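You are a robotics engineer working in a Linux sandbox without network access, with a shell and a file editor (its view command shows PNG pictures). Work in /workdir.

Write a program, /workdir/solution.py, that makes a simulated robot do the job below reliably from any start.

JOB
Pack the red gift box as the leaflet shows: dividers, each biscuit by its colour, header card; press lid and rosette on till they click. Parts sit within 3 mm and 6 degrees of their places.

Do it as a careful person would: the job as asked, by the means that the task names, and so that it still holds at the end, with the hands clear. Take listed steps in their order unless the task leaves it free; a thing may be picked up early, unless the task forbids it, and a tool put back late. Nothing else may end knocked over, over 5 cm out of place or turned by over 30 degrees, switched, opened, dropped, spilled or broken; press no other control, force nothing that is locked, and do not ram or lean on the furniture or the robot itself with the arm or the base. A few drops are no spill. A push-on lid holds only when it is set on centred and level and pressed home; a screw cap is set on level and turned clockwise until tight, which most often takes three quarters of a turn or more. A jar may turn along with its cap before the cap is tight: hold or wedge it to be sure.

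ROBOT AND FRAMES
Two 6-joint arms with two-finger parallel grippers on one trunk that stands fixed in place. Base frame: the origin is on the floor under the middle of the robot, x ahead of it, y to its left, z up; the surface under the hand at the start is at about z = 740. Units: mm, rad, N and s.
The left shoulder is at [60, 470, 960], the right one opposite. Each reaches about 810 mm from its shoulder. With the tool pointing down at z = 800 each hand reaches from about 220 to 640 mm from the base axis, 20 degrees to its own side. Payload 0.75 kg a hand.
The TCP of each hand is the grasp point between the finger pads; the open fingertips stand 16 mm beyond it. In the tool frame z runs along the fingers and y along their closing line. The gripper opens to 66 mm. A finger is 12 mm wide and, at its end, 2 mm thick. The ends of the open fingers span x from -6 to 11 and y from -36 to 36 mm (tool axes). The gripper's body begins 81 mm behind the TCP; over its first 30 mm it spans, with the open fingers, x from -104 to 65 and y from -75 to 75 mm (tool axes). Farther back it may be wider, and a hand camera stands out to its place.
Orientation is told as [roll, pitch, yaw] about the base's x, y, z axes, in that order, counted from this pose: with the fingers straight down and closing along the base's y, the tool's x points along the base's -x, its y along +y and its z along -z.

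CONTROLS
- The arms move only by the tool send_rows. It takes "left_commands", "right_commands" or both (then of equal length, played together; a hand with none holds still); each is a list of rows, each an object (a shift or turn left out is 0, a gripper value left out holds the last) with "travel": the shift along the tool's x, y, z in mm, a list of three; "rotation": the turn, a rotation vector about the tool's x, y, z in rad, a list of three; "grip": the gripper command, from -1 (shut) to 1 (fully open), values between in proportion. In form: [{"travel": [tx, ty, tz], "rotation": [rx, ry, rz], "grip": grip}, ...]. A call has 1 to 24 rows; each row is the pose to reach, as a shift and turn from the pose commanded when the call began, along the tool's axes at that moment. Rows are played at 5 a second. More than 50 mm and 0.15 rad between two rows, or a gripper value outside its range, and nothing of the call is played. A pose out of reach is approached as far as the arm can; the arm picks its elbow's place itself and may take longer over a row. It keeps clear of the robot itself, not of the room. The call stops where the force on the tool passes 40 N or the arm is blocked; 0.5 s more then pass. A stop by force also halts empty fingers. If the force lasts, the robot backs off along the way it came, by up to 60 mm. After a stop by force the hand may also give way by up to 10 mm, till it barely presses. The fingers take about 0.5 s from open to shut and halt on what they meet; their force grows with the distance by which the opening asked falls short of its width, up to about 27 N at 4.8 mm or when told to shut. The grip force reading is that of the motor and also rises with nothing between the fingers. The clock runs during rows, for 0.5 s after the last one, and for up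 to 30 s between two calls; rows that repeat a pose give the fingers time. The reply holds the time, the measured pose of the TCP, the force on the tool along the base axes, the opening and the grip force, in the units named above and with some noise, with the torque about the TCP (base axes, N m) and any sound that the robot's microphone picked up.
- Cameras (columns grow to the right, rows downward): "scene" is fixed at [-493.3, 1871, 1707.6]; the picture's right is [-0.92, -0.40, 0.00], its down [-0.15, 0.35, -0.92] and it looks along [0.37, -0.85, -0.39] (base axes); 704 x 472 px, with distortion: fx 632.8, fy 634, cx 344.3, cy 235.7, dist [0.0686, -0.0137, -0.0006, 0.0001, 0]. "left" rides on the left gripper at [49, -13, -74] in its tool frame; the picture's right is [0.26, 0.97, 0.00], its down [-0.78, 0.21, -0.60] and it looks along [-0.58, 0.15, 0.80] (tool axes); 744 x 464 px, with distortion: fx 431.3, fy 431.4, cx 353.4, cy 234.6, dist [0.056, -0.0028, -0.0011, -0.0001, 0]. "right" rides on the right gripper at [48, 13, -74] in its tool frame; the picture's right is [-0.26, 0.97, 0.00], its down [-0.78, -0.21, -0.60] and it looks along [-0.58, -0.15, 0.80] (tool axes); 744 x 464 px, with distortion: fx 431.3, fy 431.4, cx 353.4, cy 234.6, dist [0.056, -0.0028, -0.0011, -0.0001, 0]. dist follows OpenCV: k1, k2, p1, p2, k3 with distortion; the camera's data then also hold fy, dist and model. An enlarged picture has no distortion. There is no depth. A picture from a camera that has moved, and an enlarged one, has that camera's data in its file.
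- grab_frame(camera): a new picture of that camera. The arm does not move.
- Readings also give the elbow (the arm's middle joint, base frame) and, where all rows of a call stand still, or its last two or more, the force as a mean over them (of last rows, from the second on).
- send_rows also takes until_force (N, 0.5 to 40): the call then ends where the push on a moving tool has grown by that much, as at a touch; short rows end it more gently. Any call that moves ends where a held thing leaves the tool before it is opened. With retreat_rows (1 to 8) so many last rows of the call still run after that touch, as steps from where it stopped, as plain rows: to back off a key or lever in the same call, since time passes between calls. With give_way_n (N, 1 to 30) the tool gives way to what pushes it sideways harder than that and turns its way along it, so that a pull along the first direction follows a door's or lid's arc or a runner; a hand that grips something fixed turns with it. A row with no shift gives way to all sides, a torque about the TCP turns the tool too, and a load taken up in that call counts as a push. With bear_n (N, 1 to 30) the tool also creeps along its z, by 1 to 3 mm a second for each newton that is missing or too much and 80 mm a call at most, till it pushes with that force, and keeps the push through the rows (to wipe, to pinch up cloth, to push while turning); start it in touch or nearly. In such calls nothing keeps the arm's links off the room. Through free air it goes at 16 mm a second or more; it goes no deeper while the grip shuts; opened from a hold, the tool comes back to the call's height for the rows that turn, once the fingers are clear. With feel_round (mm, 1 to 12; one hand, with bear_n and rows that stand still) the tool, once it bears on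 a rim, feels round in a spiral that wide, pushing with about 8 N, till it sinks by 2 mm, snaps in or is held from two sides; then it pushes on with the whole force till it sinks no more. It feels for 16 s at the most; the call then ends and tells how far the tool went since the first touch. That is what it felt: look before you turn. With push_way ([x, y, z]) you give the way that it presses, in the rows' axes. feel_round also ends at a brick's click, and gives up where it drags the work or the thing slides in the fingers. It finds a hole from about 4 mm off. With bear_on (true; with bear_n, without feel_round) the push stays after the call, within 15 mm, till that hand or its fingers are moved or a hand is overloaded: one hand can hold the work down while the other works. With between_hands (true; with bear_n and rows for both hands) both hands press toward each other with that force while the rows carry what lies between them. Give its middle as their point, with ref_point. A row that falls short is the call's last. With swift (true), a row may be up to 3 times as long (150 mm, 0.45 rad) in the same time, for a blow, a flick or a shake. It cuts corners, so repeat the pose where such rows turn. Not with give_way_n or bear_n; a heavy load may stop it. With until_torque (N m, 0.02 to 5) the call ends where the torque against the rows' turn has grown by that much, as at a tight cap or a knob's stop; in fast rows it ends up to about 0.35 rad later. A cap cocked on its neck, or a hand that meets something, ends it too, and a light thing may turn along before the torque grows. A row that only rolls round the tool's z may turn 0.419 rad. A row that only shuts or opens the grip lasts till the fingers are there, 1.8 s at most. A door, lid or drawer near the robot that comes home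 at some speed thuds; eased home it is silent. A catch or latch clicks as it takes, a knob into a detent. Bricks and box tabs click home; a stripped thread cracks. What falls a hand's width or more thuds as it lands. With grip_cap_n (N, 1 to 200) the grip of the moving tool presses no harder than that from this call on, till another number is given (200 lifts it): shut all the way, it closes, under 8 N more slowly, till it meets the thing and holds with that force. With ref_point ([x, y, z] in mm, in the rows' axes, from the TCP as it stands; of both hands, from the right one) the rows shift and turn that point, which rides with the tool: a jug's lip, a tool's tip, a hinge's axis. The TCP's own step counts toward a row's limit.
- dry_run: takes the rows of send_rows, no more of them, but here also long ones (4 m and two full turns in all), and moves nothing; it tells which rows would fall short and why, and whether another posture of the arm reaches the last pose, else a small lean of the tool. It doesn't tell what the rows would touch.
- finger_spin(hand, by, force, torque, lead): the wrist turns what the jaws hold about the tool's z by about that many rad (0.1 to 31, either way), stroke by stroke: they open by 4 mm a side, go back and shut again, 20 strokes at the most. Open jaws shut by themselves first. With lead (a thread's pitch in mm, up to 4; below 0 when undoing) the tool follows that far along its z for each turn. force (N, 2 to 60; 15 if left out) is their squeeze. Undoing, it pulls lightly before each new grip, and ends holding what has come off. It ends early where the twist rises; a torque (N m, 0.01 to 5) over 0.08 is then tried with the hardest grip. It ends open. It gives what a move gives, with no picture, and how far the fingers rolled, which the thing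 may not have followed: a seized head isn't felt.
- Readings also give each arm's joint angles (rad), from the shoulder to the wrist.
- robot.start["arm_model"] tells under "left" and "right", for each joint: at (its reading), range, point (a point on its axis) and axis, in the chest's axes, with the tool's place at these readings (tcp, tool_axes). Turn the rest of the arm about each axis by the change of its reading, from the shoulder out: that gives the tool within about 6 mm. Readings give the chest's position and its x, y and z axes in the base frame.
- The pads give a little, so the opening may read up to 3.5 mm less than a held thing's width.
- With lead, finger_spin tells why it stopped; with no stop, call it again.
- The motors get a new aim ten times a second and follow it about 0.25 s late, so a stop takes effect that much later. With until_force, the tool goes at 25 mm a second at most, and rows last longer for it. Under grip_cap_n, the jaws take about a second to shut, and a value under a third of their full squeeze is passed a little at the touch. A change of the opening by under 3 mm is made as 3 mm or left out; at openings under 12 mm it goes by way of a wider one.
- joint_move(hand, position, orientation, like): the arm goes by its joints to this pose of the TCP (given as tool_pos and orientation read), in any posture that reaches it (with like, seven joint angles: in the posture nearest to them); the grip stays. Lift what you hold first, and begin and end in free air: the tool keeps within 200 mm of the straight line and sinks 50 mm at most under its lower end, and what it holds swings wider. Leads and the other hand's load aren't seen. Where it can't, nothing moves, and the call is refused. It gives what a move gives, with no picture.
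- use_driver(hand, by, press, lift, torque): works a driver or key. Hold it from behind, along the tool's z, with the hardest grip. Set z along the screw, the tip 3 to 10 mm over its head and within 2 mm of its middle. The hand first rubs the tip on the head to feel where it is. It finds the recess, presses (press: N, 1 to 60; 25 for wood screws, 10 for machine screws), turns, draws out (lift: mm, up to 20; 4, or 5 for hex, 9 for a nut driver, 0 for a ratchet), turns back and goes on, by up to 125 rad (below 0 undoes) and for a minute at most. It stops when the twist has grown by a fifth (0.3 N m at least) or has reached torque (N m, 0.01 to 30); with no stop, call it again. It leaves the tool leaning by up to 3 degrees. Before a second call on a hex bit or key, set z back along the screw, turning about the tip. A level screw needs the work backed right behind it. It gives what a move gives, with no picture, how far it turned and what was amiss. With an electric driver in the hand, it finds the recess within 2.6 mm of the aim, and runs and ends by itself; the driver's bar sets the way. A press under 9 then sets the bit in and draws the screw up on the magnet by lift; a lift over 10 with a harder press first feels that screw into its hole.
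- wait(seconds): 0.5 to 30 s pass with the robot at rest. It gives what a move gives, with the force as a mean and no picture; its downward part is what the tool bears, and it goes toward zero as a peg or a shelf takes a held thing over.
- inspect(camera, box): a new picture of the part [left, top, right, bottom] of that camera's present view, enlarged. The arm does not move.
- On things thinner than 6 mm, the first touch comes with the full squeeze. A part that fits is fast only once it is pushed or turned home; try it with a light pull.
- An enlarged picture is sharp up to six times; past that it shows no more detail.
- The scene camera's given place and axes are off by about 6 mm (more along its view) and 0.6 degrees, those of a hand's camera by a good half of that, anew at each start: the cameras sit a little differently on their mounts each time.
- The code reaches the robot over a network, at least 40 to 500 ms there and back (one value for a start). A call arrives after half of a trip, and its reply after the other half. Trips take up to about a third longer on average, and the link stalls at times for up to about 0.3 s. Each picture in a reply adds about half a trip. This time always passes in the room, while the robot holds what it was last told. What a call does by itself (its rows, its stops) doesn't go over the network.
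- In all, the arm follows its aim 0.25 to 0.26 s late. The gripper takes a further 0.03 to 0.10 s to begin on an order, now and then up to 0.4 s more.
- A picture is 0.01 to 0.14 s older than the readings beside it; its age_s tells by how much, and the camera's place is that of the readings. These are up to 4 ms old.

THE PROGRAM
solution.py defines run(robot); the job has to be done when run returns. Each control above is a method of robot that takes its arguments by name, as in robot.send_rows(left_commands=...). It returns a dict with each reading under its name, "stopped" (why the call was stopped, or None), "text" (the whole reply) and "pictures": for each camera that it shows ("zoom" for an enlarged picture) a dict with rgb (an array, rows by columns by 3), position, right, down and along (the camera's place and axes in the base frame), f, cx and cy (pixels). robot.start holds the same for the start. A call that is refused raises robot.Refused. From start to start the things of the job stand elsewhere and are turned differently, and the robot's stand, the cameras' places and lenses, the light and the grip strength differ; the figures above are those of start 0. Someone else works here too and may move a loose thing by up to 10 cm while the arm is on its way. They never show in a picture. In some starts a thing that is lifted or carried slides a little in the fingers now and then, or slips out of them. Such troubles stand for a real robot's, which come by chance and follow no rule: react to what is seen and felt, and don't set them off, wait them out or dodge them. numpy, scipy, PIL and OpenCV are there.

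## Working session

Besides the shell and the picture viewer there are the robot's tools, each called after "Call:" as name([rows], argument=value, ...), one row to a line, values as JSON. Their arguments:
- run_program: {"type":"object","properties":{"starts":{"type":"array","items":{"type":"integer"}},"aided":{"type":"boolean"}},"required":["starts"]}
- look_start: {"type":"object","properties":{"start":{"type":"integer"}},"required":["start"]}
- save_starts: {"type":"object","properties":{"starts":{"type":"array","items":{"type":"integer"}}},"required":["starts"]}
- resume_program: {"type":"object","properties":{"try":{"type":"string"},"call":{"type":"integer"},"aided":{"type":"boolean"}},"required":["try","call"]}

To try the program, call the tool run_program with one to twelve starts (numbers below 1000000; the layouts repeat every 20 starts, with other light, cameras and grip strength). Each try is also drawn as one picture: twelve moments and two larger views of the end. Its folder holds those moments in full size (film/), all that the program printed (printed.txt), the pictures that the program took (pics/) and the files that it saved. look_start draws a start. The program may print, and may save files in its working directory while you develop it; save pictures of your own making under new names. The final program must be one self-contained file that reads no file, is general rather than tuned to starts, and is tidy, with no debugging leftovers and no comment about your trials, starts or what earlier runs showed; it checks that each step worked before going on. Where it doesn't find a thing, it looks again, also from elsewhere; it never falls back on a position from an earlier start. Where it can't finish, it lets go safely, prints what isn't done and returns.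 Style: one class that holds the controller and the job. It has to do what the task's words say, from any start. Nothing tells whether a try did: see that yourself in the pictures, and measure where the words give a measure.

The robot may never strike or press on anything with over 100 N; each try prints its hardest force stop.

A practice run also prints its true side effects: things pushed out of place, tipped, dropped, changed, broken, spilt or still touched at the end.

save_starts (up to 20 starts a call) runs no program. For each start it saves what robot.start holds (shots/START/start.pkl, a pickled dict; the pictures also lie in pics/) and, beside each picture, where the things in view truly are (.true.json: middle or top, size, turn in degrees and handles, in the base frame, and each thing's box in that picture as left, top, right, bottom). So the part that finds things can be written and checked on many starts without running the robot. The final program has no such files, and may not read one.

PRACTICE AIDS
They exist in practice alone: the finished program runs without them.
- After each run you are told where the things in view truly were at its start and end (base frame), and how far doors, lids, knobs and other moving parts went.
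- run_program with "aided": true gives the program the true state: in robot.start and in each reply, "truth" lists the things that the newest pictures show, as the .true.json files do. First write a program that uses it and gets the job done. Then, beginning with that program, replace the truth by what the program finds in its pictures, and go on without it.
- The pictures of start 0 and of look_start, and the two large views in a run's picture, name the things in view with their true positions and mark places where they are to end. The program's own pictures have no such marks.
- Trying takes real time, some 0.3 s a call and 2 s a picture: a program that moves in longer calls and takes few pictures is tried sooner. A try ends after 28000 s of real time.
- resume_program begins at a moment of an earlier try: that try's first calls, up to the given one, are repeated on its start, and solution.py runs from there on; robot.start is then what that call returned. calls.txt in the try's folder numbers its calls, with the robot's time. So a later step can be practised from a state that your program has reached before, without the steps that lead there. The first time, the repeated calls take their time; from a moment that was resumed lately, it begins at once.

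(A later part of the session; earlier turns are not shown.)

```bash
cd /workdir; cat src/job1.py
```

```text
# ---------------------------------------------------------------- the controller and the job

ARM_DOUBT = np.r_[0.015, 0.008, 0.01, 0.04, 0.04, 0.04, 8, 8, 4, 2.5, 2.5, 5, [0.005] * 3]
FLEX = np.r_[[0.7] * 3, [0.0025] * 3]
READING = np.r_[[0.25] * 3, [0.0007] * 3]
BOX_STATE, THING_STATE = slice(42, 45), slice(45, 51)
TIPS = pose((4.0, 0.0, 16.0))
FULL_OPENING = 66.0
HOVER = 45.0
LIFTS = (30, 0), (30, 20), (60, 0), (60, 30), (100, 0), (100, 50), (60, 100), (150, 80), (120, 200), (200, 200)
SURVEY = (-145, 60, 0), (-165, 230, 0), (-100, 320, 0.6), (-165, 400, 0), (-85, 520, 0), (95, 470, 0), (75, 240, 0)
SLIPS = sorted((np.array([along, 0, out, 0, pitch, 0]) for along in (0, 14, -14, 28, -28) for out in (0, 8)
                for pitch in (0, 0.15, -0.15, 0.3, -0.3)), key=lambda slip: np.abs(slip) @ (1, 0, 2, 0, 90, 0))[1:]
ALONG_STAND = [np.array([0, along, 0, 0, 0, 0]) for along in (14, -14, 28, -28)]
PIVOTS = [np.array([0, 0, 0, 0, pitch, 0]) for pitch in (0.07, -0.07, 0.15, -0.15)]
CORNERS = np.array(list(itertools.product((1, -1), repeat=3)))
EASY, RELAY = 3.2, 1.0


def in_air(frame):
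    return frame[2, 3] > TABLE + 90


def cheapest(plans):
    return min(filter(None, plans), key=lambda plan: plan.cost, default=None)


class GiftBoxPacker:
    """Packs the gift box. Poses are true ones in the base frame, unless they are called read."""

    def __init__(self, robot):
        self.robot = robot
        self.left, self.right = self.arms = make_arm(robot.start, "left", 0), make_arm(robot.start, "right", 21)
        self.state = np.zeros(51)
        self.doubt = np.diag(np.r_[ARM_DOUBT, FLEX, ARM_DOUBT, FLEX, 25, 25, 0.08, np.ones(6)] ** 2)
        self.box_guess = self.leaflet = self.focus = None
        self.steps, self.things, self.album, self.failures, self.lost = leaflet_steps(), [], [], [], []
        self.surveys = self.clicks = 0
        self.take(robot.start)

    # ------------------------------------------------------------ readings and belief

    def take(self, reply):
        """Notes a reply's readings. What was known of an arm's flex fades as the arm moves on."""
        for arm in self.arms:
            joints = backward(arm, read_pose(reply, arm.name))
            moved = 0.0 if arm.joints is None else np.sum(np.abs(joints - arm.joints))
            if moved > 0.004:
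                kept = np.exp(-moved)
                self.state[arm.flex] *= kept
                self.doubt[arm.flex] *= kept
                self.doubt[:, arm.flex] *= kept
                self.doubt[arm.flex, arm.flex] += np.diag((1 - kept ** 2) * FLEX ** 2 + READING ** 2)
            arm.joints, arm.gap, arm.load = joints, reply[arm.name + "_finger_gap"], reply[arm.name + "_ft_force"][2]
        sounds = reply.get("text", "").partition("heard:")[2]
        self.clicks += "snap" in sounds or "click" in sounds
        return reply

    def other(self, arm):
        return self.left if arm is self.right else self.right

    def tool(self, arm, joints=None, state=None):
        joints = arm.joints if joints is None else joints
        state = self.state if state is None else state
        return shifted(forward(arm, joints + state[arm.offsets]), state[arm.shift]) @ twist(state[arm.flex])

    def mount(self, arm, state=None):
        return arm.mount @ twist((self.state if state is None else state)[arm.mounting])

    def box(self, state=None):
        x, y, yaw = (self.state if state is None else state)[BOX_STATE]
        return self.box_guess @ pose((x, y, 0), about(Z, yaw))

    def joints_for(self, arm, tool, spare=0.0):
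        """The readings at which the tool truly has this pose, spare rad or more within the joints' limits; or None."""
        read = shifted(tool @ inverse(twist(self.state[arm.flex])), -self.state[arm.shift])
        joints = backward(arm, read, WRIST_REACH - 100 * spare)
        if joints is None:
            return None
        joints = joints - self.state[arm.offsets]
        within = np.all(np.abs(joints - arm.limits.mean(1)) < np.ptp(arm.limits, axis=1) / 2 - 0.01 - spare)
        return joints if within and joints[4] > 0.12 + spare and abs(joints[3]) < 2.1 - spare else None

    # ------------------------------------------------------------ moving

    def synchronise(self, arm):
        """Makes the commanded pose known, by commanding one outright. For free air only."""
        aim = forward(arm, arm.joints + sag(arm, arm.joints))
        angles = Rotation.from_matrix(aim[:3, :3] @ DOWN).as_euler("xyz")
        self.take(self.robot.joint_move(hand=arm.name, position=aim[:3, 3].tolist(), orientation=angles.tolist()))
        arm.aim, arm.stopped = aim, False

    def send(self, arm, rows, **options):
        """Tells whether the rows all ran. Where they did not, the commanded pose is known only roughly."""
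        reply = self.take(self.robot.send_rows(**{arm.name + "_commands": rows}, **options))
        halted = reply["stopped"] or "out of reach" in reply["text"]
        if halted:
            arm.aim, arm.stopped = forward(arm, arm.joints + sag(arm, arm.joints)), True
        return not halted

    def play(self, arm, commands):
        """Sends joint commands as rows. Tells whether they all ran."""
        aims = [arm.aim]
        for aim in (forward(arm, command) for command in commands):
            last, step = aims[-1], difference(aim, aims[-1])
            count = int(max(np.linalg.norm(step[:3]) / 48, np.linalg.norm(step[3:]) / 0.14)) + 1
            aims += [blend(last, aim, (i + 1) / count) for i in range(count)]
        for first in range(1, len(aims), 24):
            batch = aims[first:first + 24]
            steps = [inverse(arm.aim) @ aim for aim in batch]
            rows = [{"travel": step[:3, 3].tolist(), "rotation": turn_vector(step).tolist()} for step in steps]
            if not self.send(arm, rows):
                return False
            arm.aim = batch[-1]
        return True

    def follow(self, arm, waypoints, pace=30.0, free=True):
        """Moves through joint angles, pace mm a row. Each command leads its joint by the joint's friction."""
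        path = [arm.joints]
        for goal in waypoints:
            change = jacobian(arm, (path[-1] + goal) / 2) @ (goal - path[-1])
            count = max(1.1 * np.linalg.norm(change[:3]) / pace, 1.15 * np.linalg.norm(change[3:]) / 0.11,
                        np.max(np.abs(goal - path[-1])) / 0.11)
            path += list(np.linspace(path[-1], goal, int(count) + 2)[1:])
        if len(path) > 2:
            path.insert(-1, 0.2 * path[-2] + 0.8 * path[-1])
        commands, way, since = [], np.zeros(6), path[0].copy()
        for before, joints in zip(path, path[1:]):
            now = np.where(np.abs(joints - before) > 1e-4, np.sign(joints - before), way)
            since, way = np.where(now != way, before, since), now
            run = np.abs(joints - since)
            lead = np.where(way > 0, *arm.lead) * np.where(run < 5e-4, 0, 0.8 + 0.2 * np.minimum(run / 0.01, 1))
            commands.append(joints + sag(arm, joints) + lead)
        goal = path[-1]
        if not self.play(arm, commands + [commands[-1]] * 2 + [goal + sag(arm, goal) + arm.lead.mean(0)]):
            return False
        if free:
            change = np.clip(0.3 * (goal - arm.joints), -0.002, 0.002) * (run > 0.002)
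            arm.lead = np.clip(arm.lead + change * np.array([way > 0, way < 0]), -MOST_LEAD, MOST_LEAD)
        return True

    def slide(self, arm, goal, pace=15.0, free=True, rocking=()):
        """Moves the tool along a straight line. On the way the wrist may rock the fingertips to and fro by these shifts."""
        start = self.tool(arm)
        count = int(np.linalg.norm(difference(goal, start) * (1, 1, 1, 150, 150, 150)) / pace) + 1
        tools = [blend(start, goal, (i + 1) / count) for i in range(count)]
        wrist = pose(-arm.hand * Z)
        swings = [wrist @ pose(axes=turn(way * np.cross(Z, shift @ goal[:3, :3]) / arm.hand)) @ inverse(wrist)
                  for shift in rocking for way in (1, -1)]
        if swings:
            tools = [tool @ swing for tool, swing in zip(tools + [goal] * len(swings), itertools.cycle(swings))
                     for _ in range(2)] + [goal]
        path = [self.joints_for(arm, tool) for tool in tools]
        if path[-1] is None:
            raise RuntimeError(f"the {arm.name} arm cannot reach along its way")
        return self.follow(arm, [joints for joints in path if joints is not None], 15.0 if swings else 1.2 * pace, free)

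    def settle(self, arm, goal, side=0.5, height=1.5, yaw=0.004, tilt=0.015, free=True):
        """Corrects the tool's pose till it is within these bounds. Joints that stick are spared, or else pushed harder."""
        bounds, lag = np.array([side, side, height, tilt, tilt, yaw]), np.zeros(6)
        for _ in range(7):
            error = difference(goal, self.tool(arm)) / bounds
            if np.max(np.abs(error)) < 1:
                return True
            slopes = jacobian(arm, arm.joints) / bounds[:, None]
            for used in ([0, 3, 4, 5], [0, 1, 3, 4, 5], [0, 1, 2, 3, 4, 5]):
                step, part = np.zeros(6), slopes[:, used]
                step[used] = np.linalg.solve(part.T @ part + np.eye(len(used)) / 0.04 ** 2, part.T @ error)
                if np.max(np.abs(error - slopes @ step)) < 0.6:
                    break
            aim = arm.joints + step + STICKING * np.clip(lag, -0.006, 0.006) * (lag * step > 0)
            if not self.follow(arm, [aim], 10.0, free):
                return False
            lag = (aim - arm.joints) * (step != 0)
        return np.max(np.abs(difference(goal, self.tool(arm)) / bounds)) < 2

    def nudge(self, arm, point, shift):
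        """Shifts a point that rides with the tool by the waist and the wrist alone, which stick least."""
        used, slopes, step = [0, 3, 4, 5], jacobian(arm, arm.joints), np.zeros(6)
        part = (slopes[:3] + np.cross(slopes[3:].T, point - self.tool(arm)[:3, 3]).T)[:, used]
        step[used] = np.linalg.solve(part.T @ part + 40.0 ** 2 * np.eye(len(used)), part.T @ shift)
        self.follow(arm, [arm.joints + step], 2.5, free=False)

    def withdraw(self, arm, height=HOVER):
        """Takes the hand straight up, also from a touch after which its commanded pose is not known."""
        if not arm.stopped:
            goal = shifted(self.tool(arm), height * Z)
            if self.joints_for(arm, goal) is not None and self.slide(arm, goal, 10.0, free=False):
                return
        rows = [{"travel": (rise * self.tool(arm)[2, :3]).tolist()} for rise in np.linspace(0, height + 8, 7)[1:]]
        self.send(arm, rows)
        self.synchronise(arm)

    def set_opening(self, arm, gap, **options):
        rows = [{"grip": float(np.clip(2 * gap / FULL_OPENING - 1, -1, 1))}]
        if not self.send(arm, rows, **options):
            self.send(arm, rows, **options)

    def open_wide(self, arm):
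        if arm.gap < FULL_OPENING - 3:
            self.set_opening(arm, FULL_OPENING, grip_cap_n=200)

    # ------------------------------------------------------------ keeping clear

    def walls(self):
        """Blocks round the box's walls and its pocket for the card."""
        box, (half_x, half_y), wall, height = self.box(), BOX.half, BOX.wall / 2, BOX.height
        return [*(block(box, (wall, half_y, height), (side * (half_x - wall), 0, 0)) for side in (1, -1)),
                *(block(box, (half_x, wall, height), (0, side * (half_y - wall), 0)) for side in (1, -1)),
                block(box, (9, 41, BOX.pocket_top), (half_x + 9, 0, 0))]

    def obstacles(self, without=None):
        """Blocks round the table and all that is known to stand on it."""
        blocks = [block(pose(), (2000, 2000, 100), (0, 0, TABLE - 100))]
        blocks += [block(arm.base, (75, 75, 100), (0, 0, -50)) for arm in self.arms]
        blocks.append(block(self.left.base, (215, 620, 30), (-80, -470, -155)))
        if self.box_guess is not None:
            blocks += self.walls()
            if self.leaflet is None:
                blocks.append(block(self.box() @ pose((105, 0, 0), about(Y, LEAFLET.lean)), (60, 340, 200), (60, 0, 150)))
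            else:
                blocks.append(block(self.leaflet, (60, LEAFLET.half_width + 8, 200), (57, 0, 150)))
        for thing in self.things:
            if thing is not without:
                frame, half = self.where(thing), np.add(thing.kind.half, 0 if thing.packed else thing.kind.margin)
                blocks += [block(frame, (*half[:2], 4), (0, 0, -4)), block(frame, (9, 9, KNOB))] if thing.kind is LID \
                    else [block(frame, half)]
        return blocks

    def body(self, arm):
        """Points on the hand and on what it holds, in the tool's frame."""
        if arm.held is None:
            return hand_points(arm.gap)
        x, y, z = arm.held.kind.half
        rim = [wire((x, y, level), (x, -y, level), (-x, -y, level), (-x, y, level), (x, y, level)) for level in (z, -z)]
        return np.vstack([hand_points(arm.gap), carry(TIPS @ arm.held.pose, np.vstack(rim))])

    def apart(self, arm, joints, body, others=None):
        """How much room the other arm leaves at these joint angles, where it is or at the others."""
        other = self.other(arm)
        theirs = arm_points(other, other.joints if others is None else others)
        return min(cdist(arm_points(arm, joints), theirs).min() - 70,
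                   cdist(carry(self.tool(arm, joints), body), theirs).min() - 35)

    def room(self, arm, joints, body, blocks):
        return min(self.apart(arm, joints, body), clearance(carry(self.tool(arm, joints), body), blocks))

    def route(self, arm, goal):
        """Joint angles to pass on the way to the goal, so that the hand keeps clear; or None."""
        body, blocks = self.body(arm), [*self.obstacles(arm.held), block(pose(), (2000, 2000, 15), (0, 0, TABLE))]
        ends = [arm.joints, goal]
        rooms = [room - 0.3 * abs(room) - 2 for room in (self.room(arm, joints, body, blocks) for joints in ends)]
        places = [self.tool(arm, joints)[:3, 3] for joints in ends]

        @functools.cache
        def clear(first, second, margin):
            first, second = np.array(first), np.array(second)
            for joints in np.linspace(first, second, int(np.max(np.abs(second - first) * (1, 1, 1, .4, .4, .25)) / 0.03) + 2):
                place = self.tool(arm, joints)[:3, 3]
                needed = min(room + (margin - 10) / 75 * np.linalg.norm(place - end) for room, end in zip(rooms, places))
                if self.room(arm, joints, body, blocks) < min(margin, needed):
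                    return False
            return True

        def lifted(joints):
            tool = self.tool(arm, joints)
            inward = unit((arm.base[:3, 3] - tool[:3, 3]) * (1, 1, 0))
            vias = (self.joints_for(arm, shifted(tool, rise * Z + back * inward), SPARE / 2) for rise, back in LIFTS)
            return [(0, tuple(joints)), *((np.hypot(*lift), tuple(via)) for lift, via in zip(LIFTS, vias) if via is not None)]

        pairs = sorted(itertools.product(*map(lifted, ends)), key=lambda pair: pair[0][0] + pair[1][0])
        for margin, ((_, first), (_, last)) in itertools.product((25.0, 12.0), pairs):
            way = list(dict.fromkeys([tuple(arm.joints), first, last, tuple(goal)]))
            if all(clear(*leg, margin) for leg in zip(way, way[1:])):
                return np.array(way[1:] or way)
        return None

    def go(self, arm, tool):
        """Takes the tool to a pose through free air."""
        if arm.stopped:
            self.synchronise(arm)
        goal = self.joints_for(arm, tool)
        if goal is None:
            raise RuntimeError(f"the {arm.name} arm cannot reach its goal")
        way = self.route(arm, goal) if self.apart(arm, goal, self.body(arm)) > 10 else None
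        if way is None:
            self.park(self.other(arm))
            way = self.route(arm, goal)
        if way is None:
            raise RuntimeError(f"the {arm.name} arm finds no clear way")
        arm.parked = False
        if not self.follow(arm, way, 25.0 if arm.held else 32.0):
            raise RuntimeError(f"the {arm.name} arm met something on its way")

    def park(self, arm):
        if not arm.parked:
            arm.parked = True
            self.go(arm, pose((340, arm.side * 420, TABLE + 220), hand_axes(0.0)))
            arm.parked = True

    # ------------------------------------------------------------ looking

    def snap(self, arm, points=None):
        """A picture of the hand's camera; with points, enlarged on them."""
        height, width = arm.lens.rgb.shape[:2]
        frame = np.array([0, 0, width, height])
        if points is not None:
            pixels = project(arm.lens, carry(inverse(self.tool(arm) @ self.mount(arm)), points))
            low, high = (np.clip(bound, 0, frame[2:]) for bound in (pixels.min(0), pixels.max(0)))
            size = frame[2:] * np.clip(np.max((high - low + 30) / frame[2:]), 0.3, 1.0)
            corner = np.clip((low + high - size) / 2, 0, frame[2:] - size)
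            frame = np.r_[corner, corner + size]
        reply = self.robot.inspect(camera=arm.name, box=[int(value) for value in frame])
        fingers = [carry(inverse(self.mount(arm)), (FINGER + arm.gap / 2 * Y) * (1, side, 1)) for side in (1, -1)]
        view = make_view(reply["pictures"]["zoom"], arm.balance, fingers)
        view.arm, view.joints, view.gap = arm, arm.joints, arm.gap
        view.camera = self.tool(arm) @ self.mount(arm)
        return view

    def camera(self, view, state=None):
        return self.tool(view.arm, view.joints, state) @ self.mount(view.arm, state)

    def vantage(self, arm, target, distance, azimuth, slant, aside=0.45, alone=False):
        """A tool pose whose camera sees the target about this far away, towards this azimuth and this far off the vertical.

        The target appears aside of the fingers' direction by that angle. An arm that looks alone sends the other away.
        """
        body, blocks = self.body(arm), self.obstacles(arm.held)
        eye = self.mount(arm)[:3, 3]
        options = itertools.product((0, 0.25, -0.25, 0.5, -0.5, 0.9, -0.9, 1.4, -1.4), (0, 0.15, -0.15, 0.3, -0.3, 0.5, 0.7),
                                    (1, 1.15, 1.35, 1.6))
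        for swing, lean, scale in sorted(options, key=lambda o: o[0] ** 2 + 4 * o[1] ** 2 + 3 * (o[2] - 1) ** 2):
            axes = hand_axes(azimuth + swing, slant + lean - aside)
            ahead = eye * (1, 0, 1) + scale * distance * np.array([-np.sin(aside), 0, np.cos(aside)])
            tool = pose(target - axes @ ahead, axes)
            joints = self.joints_for(arm, tool, 1.5 * SPARE)
            sight_line = np.linspace(carry(tool, eye), target, 16)[:-5]
            if joints is not None and (alone or self.apart(arm, joints, body) > 30) \
                    and clearance(carry(tool, body), blocks) > 30 and clearance(sight_line, blocks) > 20:
                return tool
        return None

    def bearing(self, arm, place):
        offset = np.asarray(place)[:2] - arm.base[:2, 3]
        return np.arctan2(offset[1], offset[0])

    def loosen_box(self):
        """The box has some play between its blocks, so a touch may move it."""
        self.doubt[BOX_STATE, BOX_STATE] += np.diag(np.square((1.0, 1.0, 0.006)))

    def adopt(self, result):
        self.state, self.doubt = result.values, result.doubt
        thing, change = self.focus, twist(self.state[THING_STATE])
        if thing is not None:
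            thing.pose = change @ thing.pose if thing.arm else thing.pose @ change
        self.state[THING_STATE] = 0

    # ------------------------------------------------------------ calibration

    def calibrate_camera(self, arm):
        """Finds the camera's place on the hand from the fingers, and its colour cast from the table."""
        views = []
        for gap in (36.0, FULL_OPENING):
            self.set_opening(arm, gap)
            views.append(self.snap(arm))
        result = fit(lambda state: [(view, finger_outline(view.gap), inverse(self.mount(arm, state))) for view in views],
                     self.state, self.doubt, (12, 8, 5, 3, 1.5, 0.7))
        if result.hits[:, 0].min() < 45:
            return False
        self.adopt(result)
        self.doubt[arm.mounting, arm.mounting] += np.diag(np.r_[[0.15] * 3, [0.002] * 3] ** 2)
        arm.balance = arm.balance * white_balance(views[-1].rgb)
        return True

    def sight_box(self, view, reaches):
        """Corrects the belief by the box's outline in a picture. Tells whether it was seen."""
        result = fit(lambda state: [(view, box_outline, inverse(self.camera(view, state)) @ self.box(state))],
                     self.state, self.doubt, reaches)
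        seen = result.hits[0, 0] > max(50, 0.45 * result.expected[0, 0]) and result.strain < 60
        if seen:
            self.adopt(result)
            view.camera = self.camera(view)
        return seen

    def find_box(self):
        """Looks where the first pictures show most red, then from place to place, till the box's outline fits."""
        views = [make_view(picture) for picture in self.robot.start["pictures"].values()]
        for view in views:
            view.camera = view.read
        arm = self.right
        for place in (spot_box(views)[0][:2, 3], (450, -100), (450, 100), (450, -300), (600, 0), (300, 0)):
            for _ in range(2):
                tool = self.vantage(arm, np.r_[place, TABLE + 30], 340, 0.4, 0.5)
                if tool is None:
                    break
                self.go(arm, tool)
                view = self.snap(arm)
                self.box_guess, score = spot_box([view])
                if score > 0.45 and self.sight_box(view, (20, 12, 8, 4, 2, 1)):
                    return
                place, self.box_guess = self.box_guess[:2, 3], None
                if score < 0.1:
                    break
        raise RuntimeError("the box was not found")

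    def calibrate_arm(self, arm):
        """Finds the errors of the arm's readings by looking at the box from several sides."""
        middle = carry(self.box(), (0, 0, 30))
        seen = 0
        for swing, slant, distance in ((0, 0.5, 320), (0.9, 0.4, 270), (-0.9, 0.4, 270), (-0.4, 0.9, 260), (0.4, 0.3, 220),
                                       (0.4, 0.8, 300), (-0.5, 0.5, 320), (0, 0.6, 260)):
            tool = self.vantage(arm, middle, distance, self.bearing(arm, middle) - arm.side * swing, slant)
            if tool is not None:
                self.go(arm, tool)
                view = self.snap(arm)
                self.album.append(view)
                seen += self.sight_box(view, (25, 16, 10, 6, 3, 1.5, 1) if seen < 3 else (8, 4, 2, 1))
            if seen == 5:
                return
        if seen < 3:
            raise RuntimeError(f"the {arm.name} arm could not be calibrated")

    def prepare(self):
        for arm in self.arms:
            self.synchronise(arm)
        for arm in self.arms:
            self.park(arm)
            for yaw in (0.6, -0.6, 1.2, None):
                if self.calibrate_camera(arm):
                    break
                if yaw is None:
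                    raise RuntimeError(f"the {arm.name} camera does not show its fingers")
                self.go(arm, pose((380, arm.side * 300, TABLE + 200), hand_axes(yaw, -0.2)))
        self.find_box()
        for arm in (self.right, self.left):
            self.calibrate_arm(arm)
            arm.balance = arm.balance * white_balance(np.vstack([view.rgb for view in self.album if view.arm is arm]))
            self.park(arm)
        for view in self.album:
            view.camera = self.camera(view)
        self.leaflet = spot_leaflet(self.album, self.box())
```

```bash
cd /workdir; cat src/job2.py
```

```text
    # ------------------------------------------------------------ finding the parts

    def where(self, thing, state=None):
        """A thing's pose. That of a held one is kept relative to the fingertips, that of a packed one to the box."""
        state = self.state if state is None else state
        change = twist(state[THING_STATE]) if thing is self.focus else np.eye(4)
        if thing.arm:
            return self.tool(thing.arm, state=state) @ TIPS @ change @ thing.pose
        return (self.box(state) if thing.packed else np.eye(4)) @ thing.pose @ change

    def attend(self, thing, spread):
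        """Takes a thing's pose into the belief, with this doubt about it."""
        self.focus = thing
        self.doubt[THING_STATE] = self.doubt[:, THING_STATE] = 0
        self.doubt[THING_STATE, THING_STATE] = np.diag(np.square(spread))

    def attend_held(self, thing, share=1.0):
        """Attends to a part that hangs freely in the fingers: they centre it, and lay a flat one into their plane."""
        normal = thing.pose[:3, 0]
        align = turn(np.cross(normal, Y) * np.sign(normal[1]) * (thing.kind in FLAT))
        thing.pose = pose(thing.pose[:3, 3] * (1, 0, 1), align @ thing.pose[:3, :3])
        self.attend(thing, np.multiply(thing.kind.gripped, (share, 1, share, 1, share, 1)))

    def outline(self, thing):
        """A thing's outline, without what walls and dividers hide and without yellow before yellow."""
        frame, walls = self.where(thing), self.walls()
        dividers = [block(self.where(other), np.add(other.kind.half, 2.0)) for other in self.things
                    if other is not thing and other.kind in DIVIDERS]

        def visible(eye):
            edges = thing.kind.outline(thing, eye)
            rays = carry(frame, eye), carry(frame, np.vstack([edge.points for edge in edges]))
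            hidden = crossed(*rays, walls, -3.0) | crossed(*rays, dividers, 200.0 if thing.kind in DIVIDERS else -3.0)
            for edge, part in zip(edges, np.split(hidden, np.cumsum([len(edge.points) for edge in edges]))):
                thin(edge, ~part)
            return edges
        return visible

    def sight(self, thing, views, reaches, guesses=()):
        """Corrects the belief by the outlines of a thing, the box and its fittings. Tells whether the thing was seen.

        The guesses are changes of the thing's pose that are tried where it is not seen as expected.
        Less is asked of the clear lid where it is watched over the box.
        """
        shown = [thing] + [other for other in self.things if other is not thing and other.packed and other.kind in FITTINGS]
        plain = 0.6 if thing.kind is LID and len(views) > 1 else 1.0

        def layout(state):
            frames = [self.where(other, state) for other in shown] + [self.box(state)]
            cameras = [inverse(self.camera(view, state)) for view in views]
            return [(view, outline, into @ frame) for outline, frame in zip(outlines, frames) for view, into in zip(views, cameras)]

        for guess in (np.zeros(6), *guesses):
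            self.state[THING_STATE] = guess
            outlines = [self.outline(other) for other in shown] + [box_outline]
            result = fit(layout, self.state, self.doubt, reaches)
            hits, expected = result.hits[:len(views)].sum(0), plain * result.expected[:len(views)].sum(0)
            if hits[0] >= max(15, 0.45 * expected[0]) and np.all(hits >= 0.35 * expected - 1.5) and result.strain < 70:
                self.adopt(result)
                return True
        self.state[THING_STATE] = 0
        return False

    def overlook(self, arm, place, swing=0.0, aside=0.45):
        """A picture from high over a place on the table, or None."""
        self.open_wide(arm)
        tool = self.vantage(arm, np.r_[place[:2], TABLE + 20], 340, self.bearing(arm, place) + swing, aside - 0.15, aside, alone=True)
        if tool is None or self.route(arm, self.joints_for(arm, tool)) is None:
            return None
        self.go(arm, tool)
        view = self.snap(arm)
        self.sight_box(view, (5, 2.5, 1))
        return view

    def spot(self, kind, views, area):
        """Things of a kind that lie loose in an area: on the table, but neither in the box nor on the leaflet."""
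        taken = [block(self.box(), (*BOX.half, 100)), block(self.leaflet, (150, LEAFLET.half_width, 300), (140, 0, 0))]
        return [Record(kind=kind, colour=colour, pose=pose((*frame[:2, 3], TABLE + kind.rest), frame[:3, :3]),
                       arm=None, lodged=False, packed=False)
                for frame, colour in kind.spot(views, area, kind)
                if clearance(frame[:3, 3][None], taken) > 8 and frame[0, 3] > self.box()[0, 3] - WORKPLACE[0]]

    def note(self, views, area):
        """Notes the loose parts that these pictures show, in place of what was known to lie there."""
        views, found = [view for view in views if view is not None], []
        wanted = [kind for kind in KINDS if any(step.kind is kind and step.thing is None for step in self.steps)]
        kept = [thing for thing in self.things if thing.packed or thing.arm]
        loose = [thing for thing in self.things if not (thing.packed or thing.arm)]
        for thing in [*(thing for kind in wanted if views for thing in self.spot(kind, views, area)), *loose]:
            if clearance(thing.pose[None, :3, 3], [block(other.pose, other.kind.half) for other in found]) > 12:
                found.append(thing)
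        self.things, self.focus = kept + found, None

    def survey(self):
        """Looks over the whole table, each time from other sides."""
        swing, views, middle = (0.0, 0.35, -0.35, 0.7, -0.7)[self.surveys % 5], [], self.box()[:2, 3]
        self.surveys += 1
        for arm in self.arms:
            self.park(self.other(arm))
            for x, y, inward in SURVEY:
                views.append(self.overlook(arm, middle + (x, arm.side * y), swing - arm.side * inward))
        self.note(views, (middle, WORKPLACE))

    def candidates(self, step):
        return [thing for thing in self.things if thing.kind is step.kind and thing.colour == step.colour
                and not any(thing is other.thing for other in self.steps)]

    def all_found(self):
        return all(len(self.candidates(step)) >= sum(other.kind is step.kind and other.colour == step.colour for other in self.steps)
                   for step in self.steps)

    def lose(self, thing):
        """Forgets a thing that is not where it was believed to be; it will be looked for round there."""
        self.things, self.focus = [other for other in self.things if other is not thing], None
        self.lost.append(thing.pose[:2, 3])

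    def search(self):
        while self.lost:
            place = self.lost.pop()
            arm = self.left if place[1] > 0 else self.right
            self.note([self.overlook(arm, place, swing) for swing in (0.7, 0.0, -0.7)], (place, (220, 220)))
```

```bash
cd /workdir; cat src/things.py
```

```text
# ---------------------------------------------------------------- the things

TABLE = 740.0
TABLE_TOP = (490.0, 0.0), (290.0, 620.0)
WORKPLACE = 238.0, 560.0
CELL = 1.5
GLANCING = 0.6
LEAFLET = Record(half_width=210.0, length=300.0, lean=0.525)
ICINGS = {"brown": is_brown, "pink": is_pink, "green": is_green, "white": is_white}
ICING_EDGES = {colour: white_edge if test is is_white else icing_edge(test) for colour, test in ICINGS.items()}
CARD_FRAME = 33.65, 31.7
KNOB = 16.5
BISCUIT_RINGS = [(12.4, 2.5, 5.8), (11.5, -1.4, 6.7)]
ROSETTE_RINGS = [(18.3, 0.0, 3.4), (12.0, 7.0, 3.4), (9.0, -10.0, 3.4)]
FINGER = np.array([(-1, 0, 16), (8, 0, 16), (-1, 2, 16), (9, 2, 16), (-25, 6, -48), (-25, 26, -48), (21, 28, -45), (18, 8, -45)])
BOX = Record(half=(74.1, 98.2), height=36.5, wall=3.0, floor=4.0, pitch=48.0, pocket=87.6, pocket_top=20.5)


def finger_outline(gap):
    """Edges of both fingers in the tool's frame."""
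    def outline(eye):
        edges = []
        for side in (1, -1):
            def at(x, y, z):
                return x, side * (gap / 2 + y), z
            if side * eye[1] < gap / 2 - 4:
                edges.append(line(at(-1.98, 0.13, 14), at(-19.40, 4.98, -34), -X, dark_edge, spacing=2.0))
                edges.append(line(at(0, -0.07, 16), at(7, -0.07, 16), Z, dark_edge, spacing=1.0))
            edges.append(line(at(9.07, 2.59, 14), at(14.64, 14.86, -14), X, dark_edge, spacing=1.5))
        return edges
    return outline


def box_outline(eye):
    """The box's silhouette, without the pocket and without the foot of a wall that is seen at a glancing angle."""
    half_x, half_y = BOX.half
    edges = prism(eye, rectangle(half_x - 1, half_y - 1), Z, 1.5, BOX.height - 1, red_edge, bevel=1.0, trim=3.0)
    for edge in edges:
        points, rays = edge.points, eye - edge.points
        outward = np.sum(rays * edge.outward * (1, 1, 0), 1)
        thin(edge, ((points[:, 0] < half_x - 3) | (np.abs(points[:, 1]) > 44))
             & ((points[:, 2] > 2) | (outward > GLANCING * rays[:, 2])))
    return edges


def divider_outline(thing, eye):
    """In the wooden rack only the upper part shows; in the box, or from the divider's own plane, only the top."""
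    _, length, height = thing.kind.half
    corners = [(0, length, -height), (0, length, height), (0, -length, height), (0, -length, -height)]
    test = yellow_edge if thing.packed or thing.lodged or thing.arm else gold_edge
    edges = prism(eye, corners, X, -1.2, 1.2, test, spacing=2.5, trim=2.0)
    edgewise = abs(eye[0]) < 0.25 * np.linalg.norm(eye)
    lowest = height - 1 if thing.packed or thing.lodged or edgewise else -height - 1 if thing.arm else -8
    for edge in edges:
        thin(edge, edge.points[:, 2] > lowest)
    return edges


def card_outline(thing, eye):
    """Both edges of the frame that is printed on the face in view; in its stand or pocket, only the upper part."""
    face = np.sign(eye[0])
    corners = [np.array((face, y * CARD_FRAME[0], z * CARD_FRAME[1])) for y, z in ((1, -1), (1, 1), (-1, 1), (-1, -1))]
    edges, lowest = [], -35 if thing.arm and not thing.lodged else -14
    for start, end in zip(corners, corners[1:] + corners[:1]):
        way = unit(end - start)
        for outward in (np.cross(way, X), np.cross(X, way)):
            edges.append(line(start + 2 * way + 0.5 * outward, end - 2 * way + 0.5 * outward, outward, ink_edge, spacing=2.0))
    for edge in edges:
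        thin(edge, (edge.points[:, 2] > lowest) & (abs(eye[0]) > 0.25 * np.linalg.norm(eye)))
    return edges


def biscuit_outline(thing, eye):
    """In the box, the lower half is lost in shadow."""
    return turned(eye, BISCUIT_RINGS[:1 if thing.packed else 2], ICING_EDGES[thing.colour], 0.8)


def lid_outline(thing, eye):
    rim = prism(eye, rectangle(*thing.kind.half[:2]), Z, -thing.kind.rest, 0.0, clear_edge, spacing=4.0, trim=6.0)
    return rim + turned(eye, [(8.0, 1.0, 1.0), (8.0, KNOB - 1.3, 1.0)], red_edge)


def rosette_outline(thing, eye):
    return turned(eye, ROSETTE_RINGS, yellow_edge, 0.8)


# ---------------------------------------------------------------- maps of the table

def colours_at(view, points):
    """The colours that a picture shows at these points, and where they count."""
    seen = carry(inverse(view.camera), points)
    pixels = np.clip(project(view, seen), -100, 2000)
    return sample(view.rgb, pixels), (seen[..., 2] > 20) & (sample(view.free, pixels) > 0.99)


def level_grid(area, height, cell=CELL):
    """Points over an area, given as its middle and half its size: rows run along y, columns along x."""
    xs, ys = (middle + np.arange(-half, half + cell / 2, cell) for middle, half in zip(*area))
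    return np.stack(np.broadcast_arrays(xs[None], ys[:, None], TABLE + height), -1)


def plan_view(view, points):
    """The picture laid on a level grid. It counts where the camera looks down on it steeply enough."""
    rgb, counts = colours_at(view, points)
    rays = view.camera[:3, 3] - points
    return rgb, counts & (np.hypot(rays[..., 0], rays[..., 1]) < 1.7 * rays[..., 2])


def blobs(views, area, heights, test, share=0.7):
    """Patches that pass the test at all these heights in this share of the pictures: each one's pose, length and width."""
    mask = True
    for height in heights:
        points, votes, seen = level_grid(area, height), 0, 0
        for view in views:
            rgb, counts = plan_view(view, points)
            votes, seen = votes + (grow(test(rgb) & counts, 3) & counts), seen + counts
        mask = mask & (votes > share * seen)
    mask = cv2.morphologyEx(mask.astype(np.uint8), cv2.MORPH_CLOSE, np.ones((4, 4), np.uint8))
    for contour in cv2.findContours(mask, cv2.RETR_EXTERNAL, cv2.CHAIN_APPROX_SIMPLE)[0]:
        middle, size, angle = cv2.minAreaRect(contour)
        yaw = np.radians(angle - 90 * (size[0] > size[1]))
        place = points[0, 0] + CELL * np.r_[middle, 0] - (CELL / 2, CELL / 2, 0)
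        yield pose(place, about(Z, (yaw + np.pi / 2) % np.pi - np.pi / 2)), CELL * max(size), CELL * min(size)


def edge_field(view, points):
    """Edges of a plan view as complex numbers that turn twice as fast as their normals, and where they count."""
    rgb, counts = plan_view(view, points)
    smooth = cv2.GaussianBlur(np.log(rgb + 20), (0, 0), 0.8)
    slope = cv2.Sobel(smooth, -1, 1, 0) + 1j * cv2.Sobel(smooth, -1, 0, 1)
    counts = ~grow(~counts, 3)
    return counts * np.sum(slope ** 2, -1) / (np.sum(np.abs(slope) ** 2, -1) + 0.25 ** 2), counts


def bare_spots(views, area, radius):
    """Places round which one of the pictures shows a plain surface, nearest to the robot's middle line first."""
    points = level_grid(area, 2.0)
    bare = np.zeros(points.shape[:2], bool)
    for view in views:
        field, counts = edge_field(view, points)
        edges = np.hypot(cv2.blur(field.real, (3, 3)), cv2.blur(field.imag, (3, 3))) > 0.45
        plain = np.pad(counts & ~edges & is_white(plan_view(view, points)[0]), 1).astype(np.uint8)
        bare |= CELL * cv2.distanceTransform(plain, cv2.DIST_L2, 5)[1:-1, 1:-1] > radius
    return sorted(points[::8, ::8][bare[::8, ::8]], key=lambda point: point[0] + 1.5 * abs(point[1]))


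def spot_box(views):
    """Where a red rectangle of the box's size fits best: its pose, and how well it fits."""
    cell, evidence = 5.0, 0.0
    points = level_grid(TABLE_TOP, 25.0, cell)
    for view in views:
        rgb, counts = colours_at(view, points)
        evidence = evidence + counts * np.where(is_red(rgb), 1.0, -1.0)
    evidence = np.clip(evidence, -1, 1).astype(np.float32)
    grid = np.stack(np.meshgrid(*[np.arange(-30, 31) * cell] * 2), -1)
    best = (-np.inf, None)
    for yaw in np.radians(np.arange(-88, 90, 4)):
        beyond = np.max(np.abs(grid @ about(Z, yaw)[:2, :2]) - BOX.half, -1)
        kernel = np.select([beyond < 3, beyond < 25], [1.0, -0.5], 0.0).astype(np.float32)
        score = cv2.filter2D(np.maximum(evidence, 0), -1, kernel, borderType=cv2.BORDER_CONSTANT) \
            + cv2.filter2D(np.minimum(evidence, 0), -1, np.maximum(kernel, 0) / 2, borderType=cv2.BORDER_CONSTANT)
        at = np.unravel_index(score.argmax(), score.shape)
        best = max(best, (score[at] / np.sum(kernel > 0) - 0.02 * abs(yaw), pose((*points[at][:2], TABLE), about(Z, yaw))),
                   key=lambda entry: entry[0])
    return best[::-1]


def spot_leaflet(views, box):
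    """The leaflet's pose: that of the leaning plane behind the box on which the pictures agree about the print."""
    grid = np.stack(np.broadcast_arrays(0.0, np.arange(-400.0, 401, 5)[None], np.arange(15.0, 170, 5)[:, None]), -1)

    def inks(frame, points):
        shown = [colours_at(view, carry(frame, points)) for view in views]
        counts = np.array([counts for _, counts in shown])
        ink = np.array([np.clip(redness(rgb), 0, 0.3) for rgb, _ in shown])
        mean = np.sum(ink * counts, 0) / np.maximum(counts.sum(0), 1)
        return mean, np.sum(np.abs(ink - mean) * counts, 0) / np.maximum(counts.sum(0), 1)

    frames = [box @ pose((behind, 0, 0), about(Z, yaw) @ about(Y, LEAFLET.lean))
              for behind in np.arange(100, 200, 6) for yaw in np.radians(np.arange(-9, 10, 3))]
    frame = min(frames, key=lambda frame: inks(frame, grid[:, 55:-55])[1].mean())
    mean, spread = inks(frame, grid)
    printed = np.convolve(np.maximum(mean - 2 * spread, 0).sum(0), np.ones(int(2 * LEAFLET.half_width / 5) - 6), "same")
    return frame @ pose((0, np.mean(grid[0, printed > 0.99 * printed.max(), 1]), 0))


def spot_dividers(views, area, kind):
    """Along each golden line, a divider is the stretch of its length that is seen to end on both sides."""
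    top, half, reach = kind.rest + kind.half[2] - 1, int(kind.half[1]), 220
    strip = np.stack(np.broadcast_arrays(np.arange(-6.0, 7)[None], np.arange(-reach, reach + 1.0)[:, None], 0), -1)
    middles = np.arange(half + 20, 2 * reach - half - 20)
    for frame, length, width in blobs(views, area, (top - 2, kind.rest - 2), is_gold, 0.55):
        if length > 60 and width < 28:
            frame = pose((*frame[:2, 3], TABLE + top), frame[:3, :3])
            shown = [plan_view(view, carry(frame, strip)) for view in views]
            votes = sum((is_gold(rgb) & counts).any(1) & counts.all(1) for rgb, counts in shown)
            seen = sum(counts.all(1) for _, counts in shown)
            inside, beyond = (np.convolve(np.where(seen, votes / np.maximum(seen, 1), unseen), np.ones(20) / 20, "same")
                              for unseen in (0, 1))
            ends = np.array([inside[middles + side * (half - 9)] - beyond[middles + side * (half + 11)] for side in (1, -1)])
            best = np.argmax(ends.sum(0))
            if ends[:, best].min() > 0.5 and inside[middles[best] - half + 15:middles[best] + half - 15].min() > 0.6:
                yield frame @ pose((0, middles[best] - reach, 0)), None


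def spot_card(views, area, kind):
    """The card is found by the near edge of its wooden stand and by the cream that rises over it."""
    cream = [frame[:2, 3] for frame, length, _ in blobs(views, area, (kind.rest - 8, kind.rest + 26), is_cream) if length > 40]
    for frame, length, width in blobs(views, area, [8.0], is_wood):
        if 44 < length < 80 and 10 < width < 42 and any(np.linalg.norm(place - frame[:2, 3]) < 25 for place in cream):
            yield frame @ pose((10 - width / 2, 0, 0)), None


def spot_rosette(views, area, kind):
    for frame, length, width in blobs(views, area, [kind.rest], is_yellow):
        if 38 < width and length < 68:
            yield pose(frame[:3, 3]), None


def spot_lid(views, area, kind):
    """The lid is found by its knob; its yaw is that at which its rim lies on the most edges."""
    for frame, length, width in blobs(views, area, [kind.rest + 7], is_red):
        if 10 < width < 23 and length < 36:
            points = level_grid((frame[:2, 3], (132, 132)), kind.rest - 2)
            field, counts = (sum(layers) for layers in zip(*(edge_field(view, points) for view in views)))
            field = field / np.maximum(counts, 1)
            rim = prism(1e4 * Z, rectangle(*kind.half[:2]), Z, 0, 0, None)
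            on_rim, normals = (np.vstack([getattr(edge, key) for edge in rim]) @ (1, 1j, 0) for key in ("points", "outward"))

            def score(yaw):
                cells = np.outer((0.98, 1.0, 1.02), on_rim) * np.exp(1j * yaw) / CELL + len(points) // 2 * (1 + 1j)
                found = field[np.rint(cells.imag).astype(int), np.rint(cells.real).astype(int)]
                return np.mean(np.max(np.real(found * np.conj(normals * np.exp(1j * yaw)) ** 2), 0))

            yaw = max(np.radians(np.arange(-90, 90)), key=score)
            if score(yaw) > 0.1:
                yield pose(frame[:3, 3], about(Z, yaw)), None


def spot_biscuits(views, area, kind):
    """Biscuits are found by their round edges, outside and at the hole, and named by their icing, which light may bleach."""
    points = level_grid(area, kind.rest + 1)
    steps = np.arange(-16, 17) * CELL
    offsets = steps[None] + 1j * steps[:, None]
    outer, inner = (np.exp(-((np.abs(offsets) - radius) / 2) ** 2) for radius in (18.8, 4.5))
    rims, double = 0.8 * outer / outer.sum() + 0.2 * inner / inner.sum(), np.exp(2j * np.angle(offsets))
    field, seen = (sum(layers) for layers in zip(*(edge_field(view, points) for view in views)))
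    field = field / np.maximum(seen, 1)
    kernels = [rims * double * (1 + np.cos(np.angle(double) - way)) for way in np.radians([0, 90, 180, 270])]
    score = np.min([sum(cv2.filter2D(np.array(part(field), float), -1, part(kernel)) for part in (np.real, np.imag))
                    for kernel in kernels], 0)
    peaks = (score == cv2.dilate(score, np.ones((31, 31)))) & (score > 0.3)
    icing = np.array([11 * circle(48) + 5 * Z, 15 * circle(48) + 3 * Z])
    for place in points[peaks][np.argsort(-score[peaks])]:
        rgb = np.vstack([rgb[counts] for rgb, counts in (plan_view(view, place + icing) for view in views)])
        for colour, test in ICINGS.items():
            if len(rgb) and np.mean(test(rgb)) > (0.75 if test is is_white else 0.2):
                yield pose(place), colour
                break


def spot_hole(views, place):
    """The middle of a biscuit that lies near this place, by the shade in its hole; or None."""
    points = level_grid((place[:2], (20, 20)), place[2] - TABLE + 5.5, 0.4)
    radius = np.linalg.norm(points[..., :2] - place[:2], axis=-1)
    hole, ring = radius < 5, np.abs(radius - 9.5) < 2.5
    scores = [cv2.filter2D(np.log(np.minimum(rgb[..., 1], np.median(rgb[ring, 1])) + 10), -1, ring / ring.sum() - hole / hole.sum())
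              for rgb, counts in (plan_view(view, points) for view in views) if counts[radius < 15].mean() > 0.95]
    score = np.mean(scores, 0) * (radius < 8) if scores else 0 * radius
    return np.r_[points[np.unravel_index(score.argmax(), score.shape)][:2], place[2]] if score.max() > 0.2 else None


# ---------------------------------------------------------------- kinds of parts

def grasps(height, offsets, tilts, yaws, cost=0.0):
    """Poses of the fingertips in a part's frame, each with what speaks against it."""
    return [(pose((0, offset, height), hand_axes(yaw, tilt)), cost + 3 * tilt ** 2 + (offset / 70) ** 2)
            for offset, tilt, yaw in itertools.product(offsets, tilts, yaws)]


HALF_TURNS = 0.0, np.pi
DIAGONALS = np.radians([45, 135, -45, -135])
ALL_ROUND = np.radians(np.arange(0, 360, 15))
TILTS = 0.0, 0.15, 0.3, 0.45, 0.6, 0.75

# A part's frame lies at its middle, z up, and a flat part's x is its normal; the lid's lies at the foot of its knob.
#   rest: height of that frame over the table where the part is laid out
#   margin: room that the hands leave round it there
#   loose, gripped, seated: doubt about its pose there, in the fingers and in its place
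#   taken, set: turns about z that change nothing where it is taken and where it is set
#   grasps, offer: how it is held to be set down, and to be handed to the other hand
#   width, opening, parting, squeeze: for the fingers
#   entry: height over its place at which it begins to enter
#   stages: for each stage of the way in, the height aimed at, the height to get under, and the shifts by which it is rocked
#   astray: how far off it may be on that way
LONG = Record(name="long divider", half=(1.0, 95.0, 14.0), rest=22.0, margin=0.0, outline=divider_outline, spot=spot_dividers,
              loose=(5, 1, 0.7, 0.004, 0.015, 0.03), gripped=(3, 0.15, 3, 0.002, 0.06, 0.002),
              seated=(0.6, 0.3, 3, 0.03, 0.03, 0.006), taken=HALF_TURNS, set=HALF_TURNS,
              grasps=grasps(-2.5, (24, -24, -62, -72), (-0.3, -0.15, *TILTS), [np.pi / 2])
              + grasps(0.5, (-58, -64), (0.53, 0.6, 0.68, 0.75), [np.pi / 2], 0.8),
              offer=grasps(-2.5, [-80], [0.75], [np.pi / 2]),
              width=2.0, opening=13.0, parting=13.0, squeeze=200,
              entry=34.0, stages=((29, 31.3, 0.6 * Y), (20, 23, 1.3 * X), (0, 10)), astray=(4, 5, 12, 0.12, 0.08, 0.03))
SHORT = Record(**{**vars(LONG), "name": "short divider", "half": (1.0, 70.5, 14.0),
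                  "grasps": grasps(-2.5, (0, 4, -40, -45), (-0.3, -0.15, *TILTS), [np.pi / 2]),
                  "offer": grasps(-2.5, [-60], [0.85], [np.pi / 2]),
                  "stages": ((23, 28, 0.6 * Y), (9, 12.5, 1.3 * X), (0, 10))})
BISCUIT = Record(name="biscuit", half=(18.5, 18.5, 8.0), rest=12.0, margin=0.0, outline=biscuit_outline, spot=spot_biscuits,
                 loose=(6, 6, 0.3, 1e-3, 1e-3, 1e-3), gripped=(3, 0.3, 1.5, 1e-3, 1e-3, 1e-3),
                 seated=(3, 3, 0.1, 1e-3, 1e-3, 1e-3), taken=ALL_ROUND, set=DIAGONALS,
                 grasps=grasps(-1.0, [0], TILTS, [0]), width=37.0, opening=52.0, parting=42.0, squeeze=4, entry=34.0)
CARD = Record(name="card", half=(1.0, 37.0, 35.0), rest=43.0, margin=10.0, outline=card_outline, spot=spot_card,
              loose=(8, 4, 0.7, 0.004, 0.04, 0.06), gripped=LONG.gripped,
              seated=(1.5, 1, 4, 0.03, 0.08, 0.01), taken=[0.0], set=[0.0],
              grasps=grasps(19.0, (0, -12, -22), (*TILTS, 0.9), [np.pi / 2])
              + grasps(19.0, (0, 12, 22), (*TILTS, 0.9), [-np.pi / 2]),
              width=2.0, opening=16.0, parting=16.0, squeeze=200,
              entry=17.0, stages=((6.5, 12.5), (0, 8)), astray=(3, 5, 8, 0.1, 0.08, 0.05))
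LID = Record(name="lid", half=(77.5, 101.5, 9.0), rest=9.0, margin=0.0, outline=lid_outline, spot=spot_lid,
             loose=(5, 5, 0.6, 0.003, 0.003, 0.03), gripped=(1.5, 0.4, 2, 0.005, 0.03, 0.012),
             seated=(0.7, 0.7, 1, 0.003, 0.003, 0.005), taken=HALF_TURNS, set=HALF_TURNS,
             grasps=grasps(4.0, [0], TILTS, ALL_ROUND[:12]), width=18.0, opening=34.0, parting=34.0, squeeze=200,
             entry=9.0, stages=((-4, 4, 0.6 * X, 0.6 * Y),), astray=(3.0, 3.0, 6.0, 0.08, 0.08, 0.04))
ROSETTE = Record(name="rosette", half=(22.0, 22.0, 13.0), rest=13.0, margin=3.0, outline=rosette_outline, spot=spot_rosette,
                 loose=(6, 6, 0.6, 0.01, 0.01, 0.01), gripped=(3, 1.0, 2, 0.02, 0.06, 0.01),
                 seated=(1, 1, 3, 0.02, 0.02, 0.01), taken=ALL_ROUND, set=ALL_ROUND,
                 grasps=grasps(-4.0, [0], TILTS, [0]), width=43.0, opening=60.0, parting=56.0, squeeze=20,
                 entry=15.0, stages=((8, 12, X, Y), (-1, 6, 0.8 * X, 0.8 * Y)), astray=(3.0, 3.0, 8.0, 0.1, 0.1, np.pi))
DIVIDERS = LONG, SHORT
FITTINGS = LONG, SHORT, LID
FLAT = LONG, SHORT, CARD
KINDS = LONG, SHORT, LID, ROSETTE, CARD, BISCUIT
BISCUIT_GAP = 35.0
BISCUIT_PLAY = 1.9
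CARD_LEANS = 0.0, 0.12, 0.24, 0.36
CARD_COCK = 0.15
CARD_HOOKED = 11.0
TOUCHES = grasps(0.0, [0], TILTS[:4], ALL_ROUND[::2])
MEETINGS = [pose((x, y, 110), about(Z, yaw)) for yaw in (0.75, 0.4, 0.0, -0.4) for x in (-135, -95) for y in (-30, 30)]

# The leaflet's rows of biscuits from near to far, each from left to right.
ROWS = ("brown", "pink", "green", "white"), ("pink", "green", "white", "brown"), ("green", "white", "brown", "pink")


def leaned(place, angle):
    """The card's place in the box's frame, turned about the card's foot so that its top comes towards the box."""
    foot = carry(place, -CARD.half[2] * Z)
    return pose(foot) @ pose(axes=about(Y, -angle)) @ pose(-foot) @ place


def lean_cost(angle):
    return angle and 2 + 10 * angle


def cocked(place, side, angle, inset):
    """The card's place, turned in its plane so that the foot's corner on this side is lowest, and set in from that side."""
    corner = pose((0, side * CARD.half[1], -CARD.half[2]))
    return place @ corner @ pose(-side * inset * Y, about(X, -side * angle)) @ inverse(corner)


def leaflet_steps():
    """The parts in the leaflet's order, each with its place in the box's frame."""
    def step(kind, x, y, z, yaw=0.0, colour=None):
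        return Record(kind=kind, colour=colour, place=pose((x, y, z), about(Z, yaw)), thing=None)

    pitch, floor, lid = BOX.pitch, BOX.floor, BOX.height + 1
    return [*(step(LONG, side * pitch / 2, 0, floor + LONG.half[2]) for side in (1, -1)),
            *(step(SHORT, 0, side * pitch, floor + SHORT.half[2], np.pi / 2) for side in (1, 0, -1)),
            *(step(BISCUIT, (i - 1) * pitch, (1.5 - k) * pitch, floor + BISCUIT.half[2], colour=colour)
              for i, row in enumerate(ROWS) for k, colour in enumerate(row)),
            step(CARD, BOX.pocket, 0, floor + CARD.half[2]), step(LID, 0, 0, lid), step(ROSETTE, 0, 0, lid + KNOB - 1)]
```

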